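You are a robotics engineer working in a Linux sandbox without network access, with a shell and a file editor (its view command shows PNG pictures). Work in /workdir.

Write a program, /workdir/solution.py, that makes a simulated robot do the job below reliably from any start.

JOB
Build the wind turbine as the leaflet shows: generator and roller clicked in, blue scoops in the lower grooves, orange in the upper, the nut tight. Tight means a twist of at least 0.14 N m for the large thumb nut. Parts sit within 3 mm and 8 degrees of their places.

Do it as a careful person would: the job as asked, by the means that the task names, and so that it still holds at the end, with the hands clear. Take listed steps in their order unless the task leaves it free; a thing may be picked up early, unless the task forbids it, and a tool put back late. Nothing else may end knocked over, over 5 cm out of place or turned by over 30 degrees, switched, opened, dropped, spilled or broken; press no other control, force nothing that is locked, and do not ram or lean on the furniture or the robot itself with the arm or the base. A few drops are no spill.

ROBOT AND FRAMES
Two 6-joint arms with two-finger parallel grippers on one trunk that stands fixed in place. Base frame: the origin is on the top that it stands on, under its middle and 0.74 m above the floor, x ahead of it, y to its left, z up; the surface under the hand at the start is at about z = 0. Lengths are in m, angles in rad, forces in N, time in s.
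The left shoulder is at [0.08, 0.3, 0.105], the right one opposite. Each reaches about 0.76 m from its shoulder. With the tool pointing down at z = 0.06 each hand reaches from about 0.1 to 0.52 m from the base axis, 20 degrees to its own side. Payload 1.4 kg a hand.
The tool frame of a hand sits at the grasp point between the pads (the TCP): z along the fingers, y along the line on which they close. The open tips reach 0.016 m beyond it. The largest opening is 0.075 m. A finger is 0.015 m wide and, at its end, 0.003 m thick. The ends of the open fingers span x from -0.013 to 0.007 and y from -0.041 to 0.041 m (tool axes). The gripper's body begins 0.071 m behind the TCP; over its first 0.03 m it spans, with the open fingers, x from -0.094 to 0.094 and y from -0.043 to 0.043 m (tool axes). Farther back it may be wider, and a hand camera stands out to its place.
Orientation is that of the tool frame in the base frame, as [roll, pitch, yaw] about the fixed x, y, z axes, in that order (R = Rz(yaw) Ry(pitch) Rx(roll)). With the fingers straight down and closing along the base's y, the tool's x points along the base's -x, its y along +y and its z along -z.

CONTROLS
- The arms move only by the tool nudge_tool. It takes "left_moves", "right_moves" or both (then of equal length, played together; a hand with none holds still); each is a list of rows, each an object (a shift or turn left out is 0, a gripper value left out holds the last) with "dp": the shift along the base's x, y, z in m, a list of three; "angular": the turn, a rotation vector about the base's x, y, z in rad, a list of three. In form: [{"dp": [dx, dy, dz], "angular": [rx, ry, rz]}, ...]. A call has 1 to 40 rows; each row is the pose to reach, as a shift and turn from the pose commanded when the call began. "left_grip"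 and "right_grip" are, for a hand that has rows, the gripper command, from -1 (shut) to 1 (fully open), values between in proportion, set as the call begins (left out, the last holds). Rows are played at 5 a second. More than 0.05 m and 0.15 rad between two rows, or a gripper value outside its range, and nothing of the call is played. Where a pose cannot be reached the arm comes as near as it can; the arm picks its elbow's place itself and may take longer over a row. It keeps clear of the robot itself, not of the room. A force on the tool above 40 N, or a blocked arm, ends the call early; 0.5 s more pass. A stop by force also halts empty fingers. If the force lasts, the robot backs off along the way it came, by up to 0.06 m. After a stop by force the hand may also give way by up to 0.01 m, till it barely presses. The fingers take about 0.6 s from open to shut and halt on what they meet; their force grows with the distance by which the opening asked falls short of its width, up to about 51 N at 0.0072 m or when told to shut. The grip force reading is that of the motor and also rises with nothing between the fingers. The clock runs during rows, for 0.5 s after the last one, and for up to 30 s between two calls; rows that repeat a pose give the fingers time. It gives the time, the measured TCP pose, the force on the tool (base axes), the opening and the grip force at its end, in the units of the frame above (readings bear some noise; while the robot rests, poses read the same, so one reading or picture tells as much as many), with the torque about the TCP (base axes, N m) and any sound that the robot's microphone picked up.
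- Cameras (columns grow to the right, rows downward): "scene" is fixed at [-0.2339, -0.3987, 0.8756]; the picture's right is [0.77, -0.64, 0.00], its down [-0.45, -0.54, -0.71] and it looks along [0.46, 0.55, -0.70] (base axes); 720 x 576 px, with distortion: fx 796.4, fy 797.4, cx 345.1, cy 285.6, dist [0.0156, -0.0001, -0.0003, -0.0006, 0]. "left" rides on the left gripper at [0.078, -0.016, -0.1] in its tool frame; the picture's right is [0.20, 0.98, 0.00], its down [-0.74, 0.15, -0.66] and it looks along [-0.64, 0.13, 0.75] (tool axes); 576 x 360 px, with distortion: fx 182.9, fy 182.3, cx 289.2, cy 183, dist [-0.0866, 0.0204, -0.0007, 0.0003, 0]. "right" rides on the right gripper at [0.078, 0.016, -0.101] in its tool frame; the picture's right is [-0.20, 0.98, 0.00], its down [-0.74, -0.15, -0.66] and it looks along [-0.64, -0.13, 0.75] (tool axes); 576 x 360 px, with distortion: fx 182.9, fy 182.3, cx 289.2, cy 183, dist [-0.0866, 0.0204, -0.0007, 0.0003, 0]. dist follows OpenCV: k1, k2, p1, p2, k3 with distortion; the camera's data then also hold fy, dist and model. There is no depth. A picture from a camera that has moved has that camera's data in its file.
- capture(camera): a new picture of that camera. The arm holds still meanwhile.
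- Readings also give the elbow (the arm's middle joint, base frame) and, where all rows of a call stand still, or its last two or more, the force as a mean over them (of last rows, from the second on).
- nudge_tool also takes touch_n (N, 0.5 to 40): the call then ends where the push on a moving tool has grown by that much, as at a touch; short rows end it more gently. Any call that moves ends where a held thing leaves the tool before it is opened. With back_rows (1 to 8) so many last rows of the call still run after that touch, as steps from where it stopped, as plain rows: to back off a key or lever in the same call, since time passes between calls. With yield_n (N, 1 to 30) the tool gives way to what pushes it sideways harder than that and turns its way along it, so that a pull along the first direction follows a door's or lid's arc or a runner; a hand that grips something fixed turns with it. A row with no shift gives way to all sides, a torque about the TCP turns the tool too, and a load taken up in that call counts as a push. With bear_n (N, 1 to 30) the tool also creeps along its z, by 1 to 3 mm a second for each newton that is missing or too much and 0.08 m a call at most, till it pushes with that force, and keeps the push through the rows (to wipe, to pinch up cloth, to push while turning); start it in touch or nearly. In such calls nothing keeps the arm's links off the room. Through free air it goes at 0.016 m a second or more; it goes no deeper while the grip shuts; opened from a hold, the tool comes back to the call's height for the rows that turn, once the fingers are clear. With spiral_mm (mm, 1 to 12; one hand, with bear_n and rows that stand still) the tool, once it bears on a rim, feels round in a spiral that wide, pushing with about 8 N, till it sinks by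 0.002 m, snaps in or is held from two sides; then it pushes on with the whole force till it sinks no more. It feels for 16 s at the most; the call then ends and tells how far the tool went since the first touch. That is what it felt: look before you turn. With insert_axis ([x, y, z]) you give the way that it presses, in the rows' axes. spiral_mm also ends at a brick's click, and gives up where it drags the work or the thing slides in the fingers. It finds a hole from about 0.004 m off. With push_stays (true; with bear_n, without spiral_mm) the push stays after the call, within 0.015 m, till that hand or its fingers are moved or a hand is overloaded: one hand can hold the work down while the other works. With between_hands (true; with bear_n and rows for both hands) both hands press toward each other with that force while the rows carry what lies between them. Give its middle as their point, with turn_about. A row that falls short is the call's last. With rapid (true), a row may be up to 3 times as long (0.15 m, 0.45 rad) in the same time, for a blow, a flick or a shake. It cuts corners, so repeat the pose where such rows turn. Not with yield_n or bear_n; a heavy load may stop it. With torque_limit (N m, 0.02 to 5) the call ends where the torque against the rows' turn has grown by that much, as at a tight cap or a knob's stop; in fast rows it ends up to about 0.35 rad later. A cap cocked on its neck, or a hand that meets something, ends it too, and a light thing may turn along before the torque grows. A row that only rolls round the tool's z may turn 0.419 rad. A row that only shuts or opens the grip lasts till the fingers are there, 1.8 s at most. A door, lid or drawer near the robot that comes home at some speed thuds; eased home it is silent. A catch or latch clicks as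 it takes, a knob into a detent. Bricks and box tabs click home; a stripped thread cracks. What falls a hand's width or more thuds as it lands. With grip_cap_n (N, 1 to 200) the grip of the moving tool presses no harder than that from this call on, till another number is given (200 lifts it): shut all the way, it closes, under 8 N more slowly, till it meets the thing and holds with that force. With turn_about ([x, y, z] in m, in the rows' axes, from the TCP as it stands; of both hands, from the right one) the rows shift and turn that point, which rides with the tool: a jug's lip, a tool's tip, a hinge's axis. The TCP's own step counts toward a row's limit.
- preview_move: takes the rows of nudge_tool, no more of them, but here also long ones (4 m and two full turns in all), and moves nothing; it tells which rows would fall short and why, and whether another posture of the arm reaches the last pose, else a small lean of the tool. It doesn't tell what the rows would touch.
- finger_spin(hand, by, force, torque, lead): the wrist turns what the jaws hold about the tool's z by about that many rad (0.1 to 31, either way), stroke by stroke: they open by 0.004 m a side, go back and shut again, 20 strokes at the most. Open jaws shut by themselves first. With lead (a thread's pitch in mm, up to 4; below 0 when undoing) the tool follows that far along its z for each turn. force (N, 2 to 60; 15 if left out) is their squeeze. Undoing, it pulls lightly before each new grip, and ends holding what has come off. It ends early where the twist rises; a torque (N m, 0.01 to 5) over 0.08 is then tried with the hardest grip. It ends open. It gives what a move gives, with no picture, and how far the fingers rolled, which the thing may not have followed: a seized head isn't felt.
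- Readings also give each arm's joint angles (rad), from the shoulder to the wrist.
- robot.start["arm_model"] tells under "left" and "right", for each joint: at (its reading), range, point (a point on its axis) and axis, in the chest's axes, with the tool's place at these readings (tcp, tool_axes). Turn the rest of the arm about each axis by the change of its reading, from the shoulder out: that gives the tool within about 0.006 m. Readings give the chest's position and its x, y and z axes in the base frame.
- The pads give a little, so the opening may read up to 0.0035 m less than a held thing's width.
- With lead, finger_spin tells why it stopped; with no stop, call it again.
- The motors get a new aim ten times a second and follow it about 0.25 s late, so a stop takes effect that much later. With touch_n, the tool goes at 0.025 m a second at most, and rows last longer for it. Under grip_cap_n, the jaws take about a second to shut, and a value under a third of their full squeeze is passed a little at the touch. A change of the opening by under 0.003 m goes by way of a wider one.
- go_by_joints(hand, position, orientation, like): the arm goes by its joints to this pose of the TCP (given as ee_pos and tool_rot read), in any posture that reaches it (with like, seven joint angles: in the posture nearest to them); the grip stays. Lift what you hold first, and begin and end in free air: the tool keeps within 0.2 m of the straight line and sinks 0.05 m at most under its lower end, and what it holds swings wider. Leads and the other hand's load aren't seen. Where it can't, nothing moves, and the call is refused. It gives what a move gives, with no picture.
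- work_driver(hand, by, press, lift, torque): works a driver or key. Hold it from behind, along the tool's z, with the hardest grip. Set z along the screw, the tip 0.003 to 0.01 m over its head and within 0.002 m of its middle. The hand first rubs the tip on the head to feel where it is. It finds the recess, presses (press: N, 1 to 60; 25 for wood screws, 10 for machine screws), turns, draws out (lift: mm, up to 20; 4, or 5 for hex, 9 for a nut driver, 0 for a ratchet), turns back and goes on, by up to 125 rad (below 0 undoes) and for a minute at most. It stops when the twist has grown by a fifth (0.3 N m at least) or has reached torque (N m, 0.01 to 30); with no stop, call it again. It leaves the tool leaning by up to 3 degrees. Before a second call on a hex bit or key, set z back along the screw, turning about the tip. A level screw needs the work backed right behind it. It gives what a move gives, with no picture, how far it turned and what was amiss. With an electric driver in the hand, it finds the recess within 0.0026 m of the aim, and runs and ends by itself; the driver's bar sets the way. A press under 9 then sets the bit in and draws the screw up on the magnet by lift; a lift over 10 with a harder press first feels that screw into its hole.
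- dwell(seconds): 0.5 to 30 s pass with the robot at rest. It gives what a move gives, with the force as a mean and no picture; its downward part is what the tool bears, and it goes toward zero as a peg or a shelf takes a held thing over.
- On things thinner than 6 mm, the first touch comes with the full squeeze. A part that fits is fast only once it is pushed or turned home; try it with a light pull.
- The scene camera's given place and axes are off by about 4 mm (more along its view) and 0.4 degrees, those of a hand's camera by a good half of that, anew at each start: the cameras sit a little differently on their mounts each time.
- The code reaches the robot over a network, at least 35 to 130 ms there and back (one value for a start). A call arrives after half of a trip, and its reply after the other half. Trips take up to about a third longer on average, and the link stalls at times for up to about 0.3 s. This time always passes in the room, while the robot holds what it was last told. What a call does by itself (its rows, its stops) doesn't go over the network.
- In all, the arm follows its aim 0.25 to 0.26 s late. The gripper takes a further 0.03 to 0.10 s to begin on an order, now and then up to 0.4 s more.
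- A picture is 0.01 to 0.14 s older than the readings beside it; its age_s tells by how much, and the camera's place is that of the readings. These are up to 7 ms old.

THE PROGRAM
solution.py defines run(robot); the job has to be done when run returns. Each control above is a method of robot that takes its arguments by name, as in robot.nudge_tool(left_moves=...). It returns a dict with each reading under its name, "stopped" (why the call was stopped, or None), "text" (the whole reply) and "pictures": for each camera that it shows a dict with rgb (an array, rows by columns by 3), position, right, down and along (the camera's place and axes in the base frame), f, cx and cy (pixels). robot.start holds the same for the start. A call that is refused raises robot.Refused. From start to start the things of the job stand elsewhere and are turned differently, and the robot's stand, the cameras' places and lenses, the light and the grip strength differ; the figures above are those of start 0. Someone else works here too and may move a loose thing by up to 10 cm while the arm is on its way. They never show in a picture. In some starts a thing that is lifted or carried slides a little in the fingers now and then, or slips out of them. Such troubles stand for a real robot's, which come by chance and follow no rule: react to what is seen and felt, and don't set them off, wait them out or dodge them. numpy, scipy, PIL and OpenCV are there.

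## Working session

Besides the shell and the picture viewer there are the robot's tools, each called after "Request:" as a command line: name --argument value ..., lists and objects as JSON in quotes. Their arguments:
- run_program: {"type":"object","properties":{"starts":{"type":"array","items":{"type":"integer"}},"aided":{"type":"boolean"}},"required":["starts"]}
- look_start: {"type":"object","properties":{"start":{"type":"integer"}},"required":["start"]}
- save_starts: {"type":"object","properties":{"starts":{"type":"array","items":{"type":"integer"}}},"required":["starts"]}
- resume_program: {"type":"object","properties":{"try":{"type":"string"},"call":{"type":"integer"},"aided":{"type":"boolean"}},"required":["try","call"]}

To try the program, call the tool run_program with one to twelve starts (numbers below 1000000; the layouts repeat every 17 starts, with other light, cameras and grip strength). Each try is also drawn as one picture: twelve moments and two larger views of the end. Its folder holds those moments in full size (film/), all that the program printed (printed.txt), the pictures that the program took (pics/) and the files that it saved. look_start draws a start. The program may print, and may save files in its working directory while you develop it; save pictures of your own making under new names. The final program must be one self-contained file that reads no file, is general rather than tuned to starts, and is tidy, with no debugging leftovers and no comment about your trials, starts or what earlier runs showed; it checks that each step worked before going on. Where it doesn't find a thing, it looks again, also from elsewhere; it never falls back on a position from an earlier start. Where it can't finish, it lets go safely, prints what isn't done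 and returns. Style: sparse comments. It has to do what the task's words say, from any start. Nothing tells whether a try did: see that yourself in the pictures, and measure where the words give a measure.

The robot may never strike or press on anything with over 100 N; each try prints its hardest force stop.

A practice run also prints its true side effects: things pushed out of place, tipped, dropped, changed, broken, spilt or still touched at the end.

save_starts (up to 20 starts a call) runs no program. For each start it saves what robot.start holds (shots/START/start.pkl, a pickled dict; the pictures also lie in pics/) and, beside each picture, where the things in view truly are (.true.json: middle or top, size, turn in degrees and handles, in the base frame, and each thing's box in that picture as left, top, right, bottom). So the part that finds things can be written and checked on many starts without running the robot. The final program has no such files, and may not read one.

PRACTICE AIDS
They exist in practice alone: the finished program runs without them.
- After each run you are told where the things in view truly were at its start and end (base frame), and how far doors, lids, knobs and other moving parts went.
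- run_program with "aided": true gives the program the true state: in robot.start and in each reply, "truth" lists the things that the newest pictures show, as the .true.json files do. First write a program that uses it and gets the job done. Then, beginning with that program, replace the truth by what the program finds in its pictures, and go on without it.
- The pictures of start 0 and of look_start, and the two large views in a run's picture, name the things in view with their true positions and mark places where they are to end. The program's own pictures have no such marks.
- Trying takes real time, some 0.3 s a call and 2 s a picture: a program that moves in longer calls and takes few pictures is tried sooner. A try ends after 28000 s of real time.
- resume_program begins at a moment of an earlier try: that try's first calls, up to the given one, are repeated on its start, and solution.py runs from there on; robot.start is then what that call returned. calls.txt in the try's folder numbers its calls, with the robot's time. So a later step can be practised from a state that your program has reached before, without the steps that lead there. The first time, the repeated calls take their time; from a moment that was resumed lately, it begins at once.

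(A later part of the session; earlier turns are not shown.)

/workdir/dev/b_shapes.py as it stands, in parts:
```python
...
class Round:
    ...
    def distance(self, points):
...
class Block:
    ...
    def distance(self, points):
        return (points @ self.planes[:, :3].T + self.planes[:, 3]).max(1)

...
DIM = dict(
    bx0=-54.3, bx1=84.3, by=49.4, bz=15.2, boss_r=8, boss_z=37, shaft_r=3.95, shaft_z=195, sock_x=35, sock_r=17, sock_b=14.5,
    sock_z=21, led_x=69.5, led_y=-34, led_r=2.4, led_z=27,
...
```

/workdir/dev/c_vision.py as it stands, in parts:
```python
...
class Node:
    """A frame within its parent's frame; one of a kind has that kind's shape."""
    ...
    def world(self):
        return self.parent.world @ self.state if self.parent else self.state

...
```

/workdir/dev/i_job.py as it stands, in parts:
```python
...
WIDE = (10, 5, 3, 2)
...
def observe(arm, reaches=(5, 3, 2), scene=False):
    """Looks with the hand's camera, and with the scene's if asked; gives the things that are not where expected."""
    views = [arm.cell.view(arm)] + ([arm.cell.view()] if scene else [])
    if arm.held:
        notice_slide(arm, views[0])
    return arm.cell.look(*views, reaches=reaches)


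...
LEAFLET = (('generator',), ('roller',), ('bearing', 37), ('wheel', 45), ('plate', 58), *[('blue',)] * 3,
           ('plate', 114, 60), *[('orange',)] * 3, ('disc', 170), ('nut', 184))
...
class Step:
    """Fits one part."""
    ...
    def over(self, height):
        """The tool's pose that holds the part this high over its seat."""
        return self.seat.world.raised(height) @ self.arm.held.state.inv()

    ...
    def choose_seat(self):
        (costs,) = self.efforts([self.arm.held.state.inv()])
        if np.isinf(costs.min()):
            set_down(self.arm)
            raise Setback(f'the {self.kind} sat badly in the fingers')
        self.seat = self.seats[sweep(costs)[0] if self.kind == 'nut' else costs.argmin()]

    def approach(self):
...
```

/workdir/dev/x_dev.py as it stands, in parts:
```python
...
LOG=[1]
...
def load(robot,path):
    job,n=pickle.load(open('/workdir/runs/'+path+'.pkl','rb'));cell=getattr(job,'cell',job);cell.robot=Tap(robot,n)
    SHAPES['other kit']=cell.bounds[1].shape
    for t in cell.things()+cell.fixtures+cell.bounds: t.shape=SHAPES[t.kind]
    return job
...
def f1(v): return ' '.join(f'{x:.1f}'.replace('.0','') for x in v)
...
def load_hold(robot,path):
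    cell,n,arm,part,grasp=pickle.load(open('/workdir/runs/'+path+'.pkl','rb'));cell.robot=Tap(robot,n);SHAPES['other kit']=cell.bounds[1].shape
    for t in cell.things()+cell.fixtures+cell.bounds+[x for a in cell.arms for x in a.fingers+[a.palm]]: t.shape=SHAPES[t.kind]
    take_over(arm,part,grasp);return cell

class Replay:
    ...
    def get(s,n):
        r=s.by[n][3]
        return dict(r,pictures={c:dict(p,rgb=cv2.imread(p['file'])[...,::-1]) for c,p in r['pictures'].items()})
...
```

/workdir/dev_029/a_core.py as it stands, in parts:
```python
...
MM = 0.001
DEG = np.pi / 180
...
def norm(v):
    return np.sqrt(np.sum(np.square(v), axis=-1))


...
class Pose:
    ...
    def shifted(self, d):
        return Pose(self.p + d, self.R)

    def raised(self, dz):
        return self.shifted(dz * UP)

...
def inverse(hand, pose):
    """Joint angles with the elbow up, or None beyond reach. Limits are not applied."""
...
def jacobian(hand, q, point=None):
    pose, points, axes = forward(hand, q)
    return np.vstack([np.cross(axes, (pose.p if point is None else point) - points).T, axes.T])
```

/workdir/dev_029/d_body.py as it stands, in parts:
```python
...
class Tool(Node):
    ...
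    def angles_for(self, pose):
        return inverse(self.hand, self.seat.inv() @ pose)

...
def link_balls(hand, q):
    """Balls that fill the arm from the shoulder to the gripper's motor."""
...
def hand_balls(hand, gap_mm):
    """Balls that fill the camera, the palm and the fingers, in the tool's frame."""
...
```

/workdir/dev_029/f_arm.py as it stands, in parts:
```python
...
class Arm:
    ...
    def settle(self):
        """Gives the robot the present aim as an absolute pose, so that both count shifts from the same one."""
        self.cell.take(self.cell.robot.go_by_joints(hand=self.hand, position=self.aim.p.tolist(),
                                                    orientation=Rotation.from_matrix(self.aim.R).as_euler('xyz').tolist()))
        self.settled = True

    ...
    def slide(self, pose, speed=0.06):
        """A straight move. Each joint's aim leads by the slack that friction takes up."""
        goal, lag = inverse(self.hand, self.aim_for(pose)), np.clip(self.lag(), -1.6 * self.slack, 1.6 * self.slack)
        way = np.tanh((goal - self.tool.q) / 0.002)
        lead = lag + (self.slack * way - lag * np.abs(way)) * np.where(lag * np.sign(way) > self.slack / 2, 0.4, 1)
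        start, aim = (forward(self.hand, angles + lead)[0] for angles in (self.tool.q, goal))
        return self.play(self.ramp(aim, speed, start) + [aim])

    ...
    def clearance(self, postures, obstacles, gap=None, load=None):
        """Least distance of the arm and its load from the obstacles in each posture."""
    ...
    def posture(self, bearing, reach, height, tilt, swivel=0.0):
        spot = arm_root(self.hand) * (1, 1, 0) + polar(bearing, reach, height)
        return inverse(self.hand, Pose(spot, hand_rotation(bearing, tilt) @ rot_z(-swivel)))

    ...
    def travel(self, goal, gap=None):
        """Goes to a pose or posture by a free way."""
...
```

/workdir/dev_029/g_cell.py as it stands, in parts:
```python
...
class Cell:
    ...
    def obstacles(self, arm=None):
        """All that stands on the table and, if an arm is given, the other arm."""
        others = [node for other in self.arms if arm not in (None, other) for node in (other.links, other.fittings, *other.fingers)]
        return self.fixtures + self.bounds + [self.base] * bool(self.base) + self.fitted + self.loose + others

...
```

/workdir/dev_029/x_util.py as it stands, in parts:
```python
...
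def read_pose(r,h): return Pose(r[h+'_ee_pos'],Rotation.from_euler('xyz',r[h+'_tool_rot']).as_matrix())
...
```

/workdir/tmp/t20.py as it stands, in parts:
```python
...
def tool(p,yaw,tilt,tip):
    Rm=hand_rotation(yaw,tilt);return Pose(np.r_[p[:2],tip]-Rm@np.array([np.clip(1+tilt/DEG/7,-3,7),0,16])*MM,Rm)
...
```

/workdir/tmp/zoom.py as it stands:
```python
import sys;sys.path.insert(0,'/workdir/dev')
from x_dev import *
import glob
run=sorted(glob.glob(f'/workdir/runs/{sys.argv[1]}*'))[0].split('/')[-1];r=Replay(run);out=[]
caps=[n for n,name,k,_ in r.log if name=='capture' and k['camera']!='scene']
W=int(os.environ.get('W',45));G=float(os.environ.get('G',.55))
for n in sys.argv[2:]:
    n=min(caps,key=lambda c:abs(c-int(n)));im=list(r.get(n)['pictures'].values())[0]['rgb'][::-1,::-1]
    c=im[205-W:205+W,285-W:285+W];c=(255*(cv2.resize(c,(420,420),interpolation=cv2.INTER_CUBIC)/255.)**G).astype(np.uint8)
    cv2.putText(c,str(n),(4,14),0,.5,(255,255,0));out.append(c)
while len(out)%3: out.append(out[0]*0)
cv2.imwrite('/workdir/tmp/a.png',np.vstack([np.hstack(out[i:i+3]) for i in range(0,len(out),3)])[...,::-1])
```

```bash
cd /workdir && cat > tmp/t44.py <<'E'
import numpy as np,cv2
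D=np.load('/workdir/runs/033_start2/D.npy')*1e3;im=np.full((900,1300,3),255,np.uint8)
for j in range(6):
    y0=75+150*j;cv2.line(im,(0,y0),(1300,y0),(200,200,200));s=65/np.abs(D[:,j]).max()
    for c,col in((j,(0,0,255)),(6+j,(255,0,0))): cv2.polylines(im,[np.int32(np.c_[np.arange(140)*7,y0-D[:,c]*s])],False,col,1,cv2.LINE_AA)
    for k in(-10,-5,5,10): cv2.line(im,(1000,y0-k*4),(1300,y0-k*4),(230,230,230))
    for d,l in zip(np.diff(D[:,6+j]),(D[:,j]-D[:,6+j])[1:]): cv2.circle(im,(int(1150+d*9),int(y0-l*4)),2,(0,0,0),-1)
cv2.imwrite('/workdir/tmp/a.png',im)
for P in(D[:70],D[70:]):
  for j in range(6):
    d=np.diff(P[:,6+j]);l=(P[:,j]-P[:,6+j])[1:];print(j+1,*[f'{l[m].mean():.1f}±{l[m].std():.1f}' for m in(d>2,d<-2)],end=' | ')
  print()
E
python3 tmp/t44.py
```

```text
1 0.5±1.2 0.1±1.0 | 2 -0.2±2.5 -2.3±3.5 | 3 -0.7±3.9 1.0±2.6 | 4 4.7±2.9 -2.4±4.6 | 5 5.6±4.9 -8.2±3.0 | 6 5.5±4.1 -8.3±2.0 | 
1 -1.4±1.3 1.4±1.5 | 2 -0.4±1.9 -0.7±1.2 | 3 -0.1±1.9 -1.0±2.6 | 4 4.5±2.5 -10.2±6.9 | 5 7.2±3.2 -6.0±4.8 | 6 8.0±3.4 -6.7±3.1 | 
```

View /workdir/tmp/a.png

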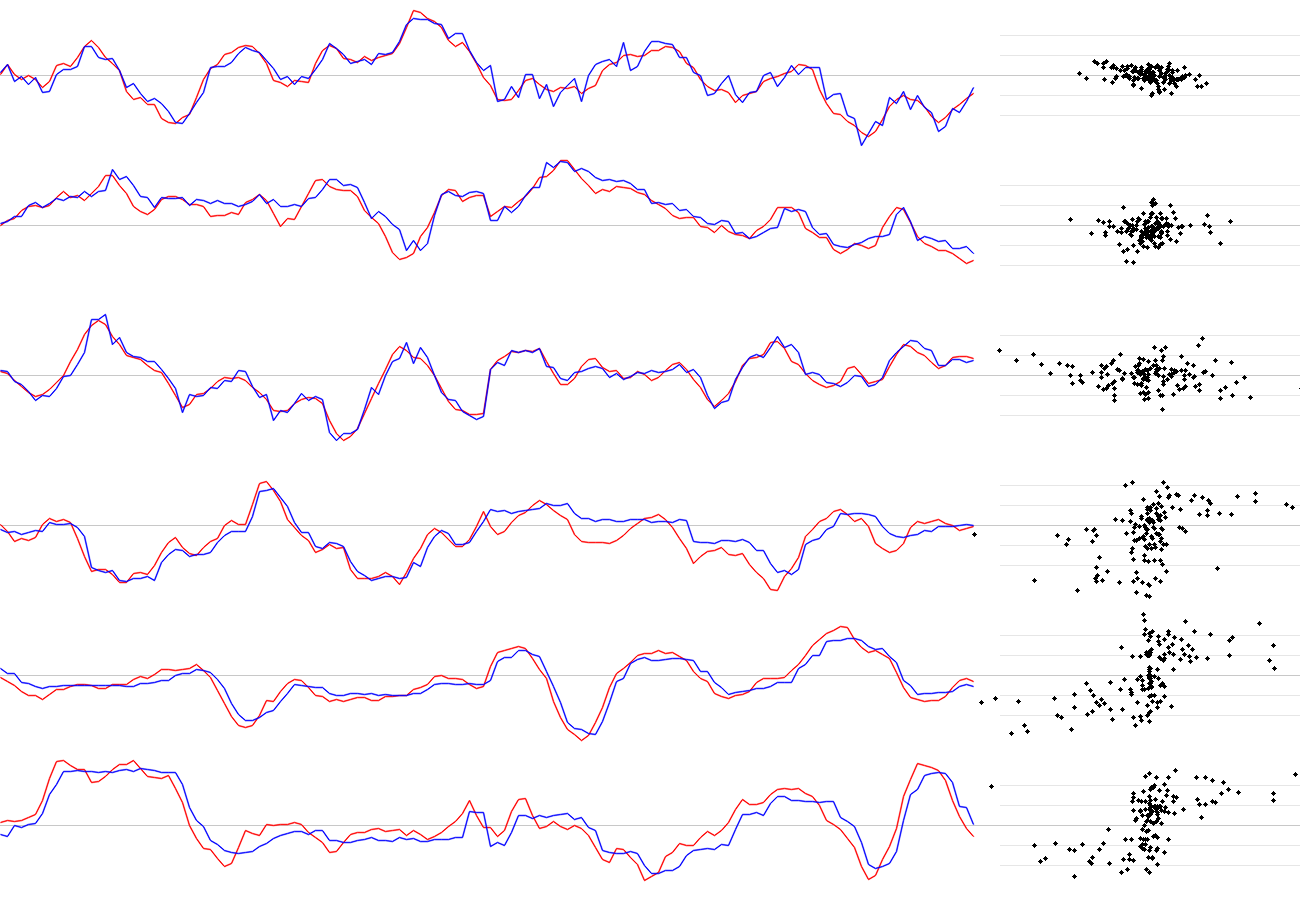

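```bash
cd /workdir && cat > tmp/t45.py <<'E'
import sys;sys.path.insert(0,'/workdir/dev')
from x_dev import *
from scipy.optimize import least_squares
rp=Replay('033_start2');A=[];Q=[];R=[]
for n,name,k,r in rp.log:
    if name=='go_by_joints':
        A.append(inverse('left',Pose(k['position'],Rotation.from_euler('xyz',k['orientation']).as_matrix())));Q.append(inverse('left',read_pose(r,'left')));R.append(r)
A=np.array(A);Q=np.array(Q)
for sl in(slice(1,71),slice(73,142)):
    a,q=A[sl],Q[sl];J=jacobian('left',q[0]);e=lambda x:((np.clip(q[:-1],a[1:]-(x[:6]+x[6:])*1e-3,a[1:]+(x[:6]-x[6:])*1e-3)-q[1:])@J.T)*1e3
    x=least_squares(lambda x:(e(x)*(1,1,1,.1,.1,.1)).ravel(),np.r_[1,3,4,10,10,10,np.zeros(6)]).x;print(x,e(x).std(0))
    L=(a-q)@J.T*1e3;print('hold-lag',np.diff(L,axis=0).std(0),'zero',L.std(0))
    print(np.corrcoef(e(x)[1:].T,e(x)[:-1].T)[range(6),range(6,12)])
for i in range(80,88): print(np.array(R[i]['left_joint angles'])[[0,1,3,4,5,6]]*1e3,(Q[i]*1e3).round(1),(A[i]*1e3).round(1)[[0,4]],R[i]['time'])
E
python3 tmp/t45.py
```

```text
[ 0.85  3.9   1.04  5.1   8.31  8.32  0.07 -2.16  0.28  0.64 -0.92  0.5 ] [0.55 0.37 0.49 1.61 2.01 1.58]
hold-lag [0.96 0.64 0.74 3.32 4.07 3.37] zero [1.07 0.94 0.99 6.37 5.06 5.69]
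[-0.12 -0.18  0.22  0.02 -0.06 -0.05]
[-0.02  1.71  2.42 10.98  7.5   9.15 -0.28 -0.65 -0.48 -4.84  0.01  0.22] [0.37 0.4  0.62 1.89 2.42 2.22]
hold-lag [0.77 0.73 0.78 4.1  3.88 4.01] zero [1.56 1.26 1.01 6.85 7.96 6.62]
[ 0.11  0.07  0.11 -0.13  0.19 -0.07]
[-695. -314. 1880.  890. 1578.    2.] [ 694.4 -313.5  307.5 -680.     7.     1.7] [693.2   0.5] 129.2
[-689. -314. 1878.  890. 1564.    2.] [ 689.6 -315.   307.1 -681.1   -6.7    2.3] [692.9 -20.9] 129.9
[-693. -312. 1873.  890. 1546.    2.] [ 692.6 -313.2  301.4 -681.3  -22.1    3.1] [693.8 -36.7] 130.7
[-695. -312. 1871.  890. 1529.    2.] [ 694.2 -313.6  300.4 -679.9  -40.8    3.4] [693.5 -47.7] 131.5
[-695. -316. 1874.  885. 1525.    2.] [ 695.7 -316.4  304.4 -686.   -47.     0.7] [693.9 -52.1] 132.2
[-691. -316. 1878.  881. 1524.    2.] [ 690.6 -315.5  304.8 -689.4  -47.3    1.5] [692.4 -57.5] 133.0
[-696. -316. 1878.  881. 1518.   -3.] [ 696.3 -316.5  306.3 -689.6  -51.7   -3.6] [693.5 -53.4] 133.7
[-696. -318. 1878.  881. 1520.   -5.] [ 698.7 -318.3  307.6 -691.   -52.2   -5.4] [694.1 -40.9] 134.5
```

```bash
cd /workdir && cat > solution.py <<'E'
import sys
sys.path.insert(0,'/workdir/dev')
from x_dev import *
def run(robot):
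    cell=load_hold(robot,'029_start2/hold_0027_generator');s=Step(cell,'generator');arm=s.arm
    arm.slide(arm.tool.world.raised(0.02),0.04);observe(arm,WIDE);s.choose_seat();s.approach();out=open('o.txt','w')
    def down(over,n,gain,st=1,show=False):
        arm.slide(over(.004),.03);arm.slide(over(0),.01);arm.settle();E=[]
        for i in range(n):
            e=arm.tool.world.p-over(-i*st*MM).p;E.append(np.r_[e/MM,arm.force[2]])
            arm.aim=arm.aim.shifted(-e*(gain,gain,0)-st*MM*UP);arm.settle()
        E=np.array(E);print(gain,st,'xy rms',np.sqrt((E[3:,:2]**2).mean(0)),'z',f1(E[:,2]),'F',f1(E[:,3]),file=out)
        if show: print('   x',f1(E[:,0]),'y',f1(E[:,1]),file=out)
    for g in (.5,.8): down(lambda h:s.over(s.depth+.018+h),14,g,1,True)
    down(lambda h:s.over(s.depth+.005+h).shifted((0,.003,0)),11,.5,1,True)
    down(lambda h:s.over(s.depth+.005+h).shifted((.003,0,0)),11,.5,1,True)
    arm.slide(arm.tool.world.raised(0.02),0.04)
    arm.travel(arm.posture(.7,.3,.21,.7,.4));P=arm.tool.world
    for g,st in ((.5,1),(.8,1),(.5,.7)): down(P.raised,14,g,st,True)
    out.close()
E
```

```text
(no output)
```

Request:
resume_program --try "029_start2" --call 27

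```text
start 2: the program ran to its end; ended at 177 s after 121 calls; force stops 0; side effects: turbine generator is still touched; picture: runs/034_start2/film.png
truly, at the start (base frame, m): ball bearing middle [0.453, 0.048, 0.004], turned -138.0 degrees; drive wheel middle [0.301, 0.447, 0.007], turned 47.0 degrees; rotor plate middle [0.43, 0.562, 0.028], turned 43.0 degrees; blue scoop middle [0.215, 0.33, 0.026], turned -89.0 degrees; blue scoop middle [0.299, 0.136, 0.026], turned -77.0 degrees; blue scoop middle [0.243, 0.107, 0.026], turned 19.0 degrees; rotor plate middle [0.447, 0.313, 0.028], turned 71.0 degrees; orange scoop middle [0.186, 0.186, 0.026], turned -130.0 degrees; orange scoop middle [0.356, 0.008, 0.026], turned 7.0 degrees; orange scoop middle [0.225, -0.073, 0.026], turned -73.0 degrees; rotor disc middle [0.148, 0.512, 0.007], turned -154.0 degrees; generator middle [0.386, 0.423, 0.018], turned 70.0 degrees; drive roller middle [0.235, 0.19, 0.006], turned -129.0 degrees; large thumb nut middle [0.392, 0.088, 0.008], turned -149.0 degrees; axle keeper middle [0.395, -0.22, 0.005], turned -90.0 degrees; buggy chassis middle [0.455, -0.41, 0.028], turned -90.0 degrees
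truly, at the end (base frame, m): ball bearing middle [0.453, 0.048, 0.004], turned -138.0 degrees; drive wheel middle [0.301, 0.447, 0.007], turned 47.0 degrees; rotor plate middle [0.43, 0.562, 0.028], turned 43.0 degrees; blue scoop middle [0.215, 0.33, 0.026], turned -89.0 degrees; blue scoop middle [0.299, 0.136, 0.026], turned -77.0 degrees; blue scoop middle [0.243, 0.107, 0.026], turned 19.0 degrees; rotor plate middle [0.447, 0.313, 0.028], turned 71.0 degrees; orange scoop middle [0.186, 0.186, 0.026], turned -130.0 degrees; orange scoop middle [0.356, 0.008, 0.026], turned 7.0 degrees; orange scoop middle [0.225, -0.073, 0.026], turned -73.0 degrees; rotor disc middle [0.148, 0.512, 0.007], turned -154.0 degrees; generator middle [0.292, 0.494, 0.188], turned 120.0 degrees; drive roller middle [0.235, 0.19, 0.006], turned -129.0 degrees; large thumb nut middle [0.392, 0.088, 0.008], turned -149.0 degrees; buggy chassis middle [0.455, -0.41, 0.028], turned -90.0 degrees; roof panel middle [0.485, -0.588, 0.014], turned -90.0 degrees
slid 2.4 5.4 [-1.04  0.04 -3.45 -0.18  1.81 -0.02]
  [95 t124.8] heard: snap
  [96 t126.1] heard: pop
```

```bash
cd /workdir && cat runs/034*/o.txt
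```

```text
0.5 1 xy rms [0.34 0.29] z -2.7 -2 -1.2 -0.7 -1.3 -1.3 -1.3 -1.1 -1.2 -1.4 -1.5 -1.2 -1.1 -1.2 F -0.1 1.2 1.6 2.5 2.5 1.8 2.3 1.2 1.6 2.2 2.1 1.7 2.7 2.3
   x -0.5 -0.5 -0.3 0 -0.3 -0.4 0.3 0.4 0.2 -0.1 -0.7 0.1 0.4 -0.1 y -0.1 -0.2 -0.2 -0.3 0 -0 -0.1 0.4 0.3 0.4 0.4 0.3 0.1 0.3
0.8 1 xy rms [0.41 0.19] z -1.7 -2.1 -1.9 -1.8 -1.7 -1.4 -1.3 -1.2 -1.5 -1.5 -1.2 -0.8 -1.3 -0.6 F 1.4 -0.1 -0.9 1.9 1.6 1.6 1.6 1.9 1.9 2.1 2.3 1.7 2.4 2.6
   x -1 -0.7 -0.5 0.6 -0 0.6 0.5 0.2 -0.6 -0.3 0.1 0.5 -0.2 0.1 y 0.5 0.1 0 -0.2 -0.3 -0.3 -0.3 -0 -0 0.1 0.2 -0.2 0.1 -0
0.5 1 xy rms [0.17 0.12] z -1.4 -1.2 -0.9 -0.7 -0.5 -0.2 0.6 1.3 1.9 2.7 3 F 1.7 0.9 2.3 1.2 0.6 7 8.9 10.6 13.6 12.6 16.5
   x -0.5 -0 -0.4 0.1 -0 0.1 -0 -0.1 0 0.1 0.4 y 0.4 0.3 0.1 0 0.1 0.1 0.2 0.2 0.2 0 -0.1
0.5 1 xy rms [0.34 0.13] z -2.8 -2 -1.7 -1.9 -1.8 -1.2 -1 -1.4 -1.5 -1.3 -0.8 F 2 0 2.2 1.4 1.8 3.5 6.5 2.5 2 3.6 2.6
   x -0.8 -0.8 -0.3 0.2 -0.4 -0 -0.7 -0.2 -0.3 -0.1 -0.2 y 0.1 0.2 -0.1 -0.1 -0.1 0.2 0.2 0 -0.1 0.1 -0
0.5 1 xy rms [0.29 0.26] z -2.2 -1.2 -0.1 0.2 -0.8 0.1 -0.4 -0.3 -0.8 -1 -0.7 -1.1 -1.3 -1.1 F -4.5 -0.4 1.8 2.1 2.6 2.7 2.6 2.9 3.7 3 4 2.3 2.6 3.2
   x -1.5 -1.4 -0.8 -0.3 -0.2 0.2 0.5 0.6 -0 0.1 -0.1 -0.2 -0.2 0.2 y -1.2 -1.1 -1 -0 -0.3 -0 0.5 0.4 -0.1 0.2 0.2 -0.1 0.4 -0
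0.8 1 xy rms [0.2  0.21] z -1.5 -0.5 -0.8 -0.8 -0.8 0.1 -0.2 -1.4 -1 -0.9 -1.2 -1.1 -1.6 -1.9 F 3.3 2.7 2.7 2.2 2.7 3.1 2.7 1.6 3.6 3.6 2.7 2.2 2.8 3.2
   x -1.3 -0.7 -0.5 0.1 -0.1 0.5 0 -0.1 0.1 0.2 -0.2 0.1 -0.2 -0 y -1.2 -0.5 -0.6 -0 0.2 0.4 0 -0.2 0.3 -0.3 -0 0 0.3 -0.1
0.5 0.7 xy rms [0.25 0.35] z -1.3 -1 -0 -0 -0.2 -1 -0.8 -0.5 -1.2 -1.6 -0.9 -0.6 -1.7 -1.6 F 3.7 3.1 1.9 3.1 2.7 2.8 3.3 2.2 3 4.4 3 2.6 3.7 2.6
   x -2 -1.6 -1.1 -0.6 0.1 -0.1 -0.1 0.2 -0.1 -0.1 -0.1 0.4 -0.1 -0.1 y -1 -0.7 -0.6 -0.4 0.4 0.2 0.5 0.2 -0 -0.2 -0.1 0.6 -0.5 -0
```

```bash
cd /workdir && ls runs/034*/pics | head -20; python3 - <<'E'
import sys;sys.path.insert(0,'/workdir/dev')
from x_dev import *
r=Replay('034_start2')
print([(n,name[0],x.get('time'),x.get('left_finger_gap'),x.get('left_grip_force')) for n,name,k,x in r.log[:10]])
E
W=40 python3 tmp/zoom.py 034_start2 29 32
```

```text
039_left.json
039_left.png
042_left.json
042_left.png
043_scene.json
043_scene.png
[(28, 'n', 63.7, 0.0266, 36.3), (29, 'c', None, None, None), (30, 'n', 71.3, 0.0266, 35.1), (31, 'c', None, None, None), (32, 'c', None, None, None), (33, 'n', 73.2, 0.0266, 35.0), (34, 'n', 74.5, 0.0266, 35.4), (35, 'n', 75.9, 0.0266, 34.9), (36, 'g', 76.7, 0.0266, 34.4), (37, 'g', 77.5, 0.0266, 35.0)]
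```

View /workdir/tmp/a.png

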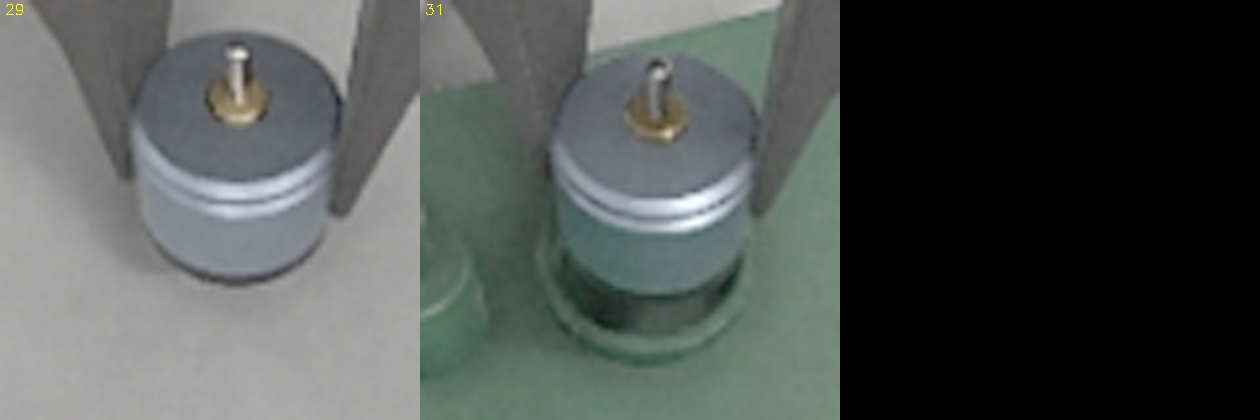

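```bash
cd /workdir && sed -i 's/shaft_z=195/shaft_z=195/' dev/b_shapes.py && cat > tmp/t46.py <<'E'
import sys;sys.path.insert(0,'/workdir/dev')
from x_dev import *
import glob;LOG[0]=0
class R: start={};Refused=Exception
for f in sorted(glob.glob('/workdir/runs/029*[134]/hold*'),key=lambda f:f.split('_')[-1]):
    k=f.split('_')[-1][:-4]
    if k not in('plate','wheel','bearing'): continue
    cell=load_hold(R,f[14:-4]);s=Step(cell,*LEAFLET[len(cell.fitted)]);s.choose_seat();arm=s.arm
    hs=np.arange(s.depth,0,-.01);Q=[arm.tool.angles_for(s.over(h)) for h in hs];free=arm.clearance(Q,cell.obstacles(arm))
    c,r=hand_balls('left',round(arm.gap/MM));w=s.over(hs[free.argmin()])(c)-cell.base.world.p;d=np.where(w[:,2]<.2,norm(w[:,:2])-r-.004,1)
    print(f[23],k,round(np.arccos(-arm.held.state.R[2,2])/DEG),' '.join(f'{v/MM:.0f}' for v in free),c[d.argmin()]/MM)
E
python3 tmp/t46.py; grep -h -E "(plate|wheel|bearing) lowered" runs/0*/printed.txt | cut -d'|' -f1,4 | awk '{print $2,$7,$10,$11,$12}' | sort | tr '\n' ';'
```

```text
4 bearing 45 8 6 7 7 7 6 6 7 7 7 7 4 -2 -10 -12 -12 [-80.   0. -84.]
3 bearing 40 7 6 6 6 6 6 6 6 6 6 5 -4 -9 -15 -21 -21 [-80.   0. -84.]
1 bearing 45 7 6 6 6 6 6 6 6 6 6 6 2 -5 -13 -14 -14 [-80.   0. -84.]
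4 plate 42 43 33 23 13 5 4 4 4 4 4 4 4 4 4 [  0. -10.   8.]
3 plate 42 43 33 23 14 6 5 5 5 5 5 5 5 5 5 [ -7.5 -11.    2. ]
3 plate 37 42 33 23 13 5 4 4 4 4 [-10.67 -11.    -5.  ]
1 plate 37 43 33 23 14 6 4 4 4 4 [  0. -10.   8.]
1 plate 42 43 33 23 14 5 4 4 4 4 4 4 4 4 4 [-30. -14. -25.]
4 wheel 45 23 23 23 23 23 23 23 23 22 16 8 1 -4 -13 -15 -15 [-80.   0. -84.]
3 wheel 45 24 24 24 24 24 24 24 24 24 17 9 3 -4 -11 -12 -12 [-80.   0. -84.]
1 wheel 45 24 24 24 24 24 24 24 24 23 17 9 2 -4 -12 -13 -13 [-80.   0. -84.]
bearing 48.9 -0.4 -0.4 -3.3;bearing 5.5 -0.2 -1.8 3.8;bearing 54.3 -8.7 3.7 4.8;bearing 58.4 -9.5 5.5 14.3;bearing 59.2 -2 0.7 11.7;bearing 60.4 -3.1 3.1 11;plate -0.8 0.7 0.4 -2.6;plate -1 -0.3 -0.3 6.3;plate -1 0.6 1.1 7.7;plate 23.2 3.1 0.3 3.5;plate 35.8 5.1 -2 3.1;plate 36.3 4.5 -0.4 4;plate 39 4.3 -3.9 3.2;plate 39.4 -0.2 0.6 -0.5;plate 79.3 3.3 -2 2.7;plate 86.8 5.1 -1.7 4.4;plate 96.2 2.4 -3.1 4.2;wheel 42.4 -4.6 0.4 5.3;wheel 42.7 -0.1 -0.3 -1.2;wheel 42.7 1.5 -1.3 4.1;wheel 44 0.4 -0.3 2.4;wheel 44 1.6 0 2.6;wheel 46.1 -2.1 2.5 9.5;
```

```bash
cd /workdir && cat > tmp/t47.py <<'E'
import sys;sys.path.insert(0,'/workdir/dev')
from x_dev import *
cell,n,arm,part,grasp=pickle.load(open('/workdir/runs/029_start4/hold_0048_roller.pkl','rb'))
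q=arm.tool.q;print(q,arm.reading.p,arm.reading.R,arm.tool.world.p)
c,r=hand_balls('left',30);T=Node(Pose(),None,'trunk')
for nm,(w,r) in(('hand',(arm.reading(c),r)),('links',link_balls('left',q))):
    d=np.array([s.distance(w)-r for s in T.shape.solids[:4]]);i,j=np.unravel_index(d.argmin(),d.shape);print(nm,d.min(1),j,w[j]*1e3,r[j])
print(arm.clearance([arm.tool.angles],[T],.03))
rp=Replay('029_start4');print(rp.by[45][3]['text'])
E
python3 tmp/t47.py | cut -c1-250 | grep -v '^left_\|^right_\|^chest'
```

```text
[-1.54  0.4   0.14 -0.66 -0.06 -0.02] [ 0.06 -0.05  0.03] [[-0.01  1.   -0.05]
 [ 0.99  0.01 -0.12]
 [-0.11 -0.06 -0.99]] [ 0.05 -0.06  0.02]
hand [0.01 0.01 0.02 0.46] 59 [ 44.06 -42.6   28.37] 0.0025
links [0.1  0.08 0.05 0.24] 17 [ 68.79 -76.56 153.97] 0.036000000000000004
[0.01]
time: 80.0
left hand out of reach, approached as far as the arm can: row 4 (row 4: the arm would meet the robot's body; short by 0.004 m and 0.0 rad)
left joints allow a turn about the tool's z of: [0.0, -0.349]
```

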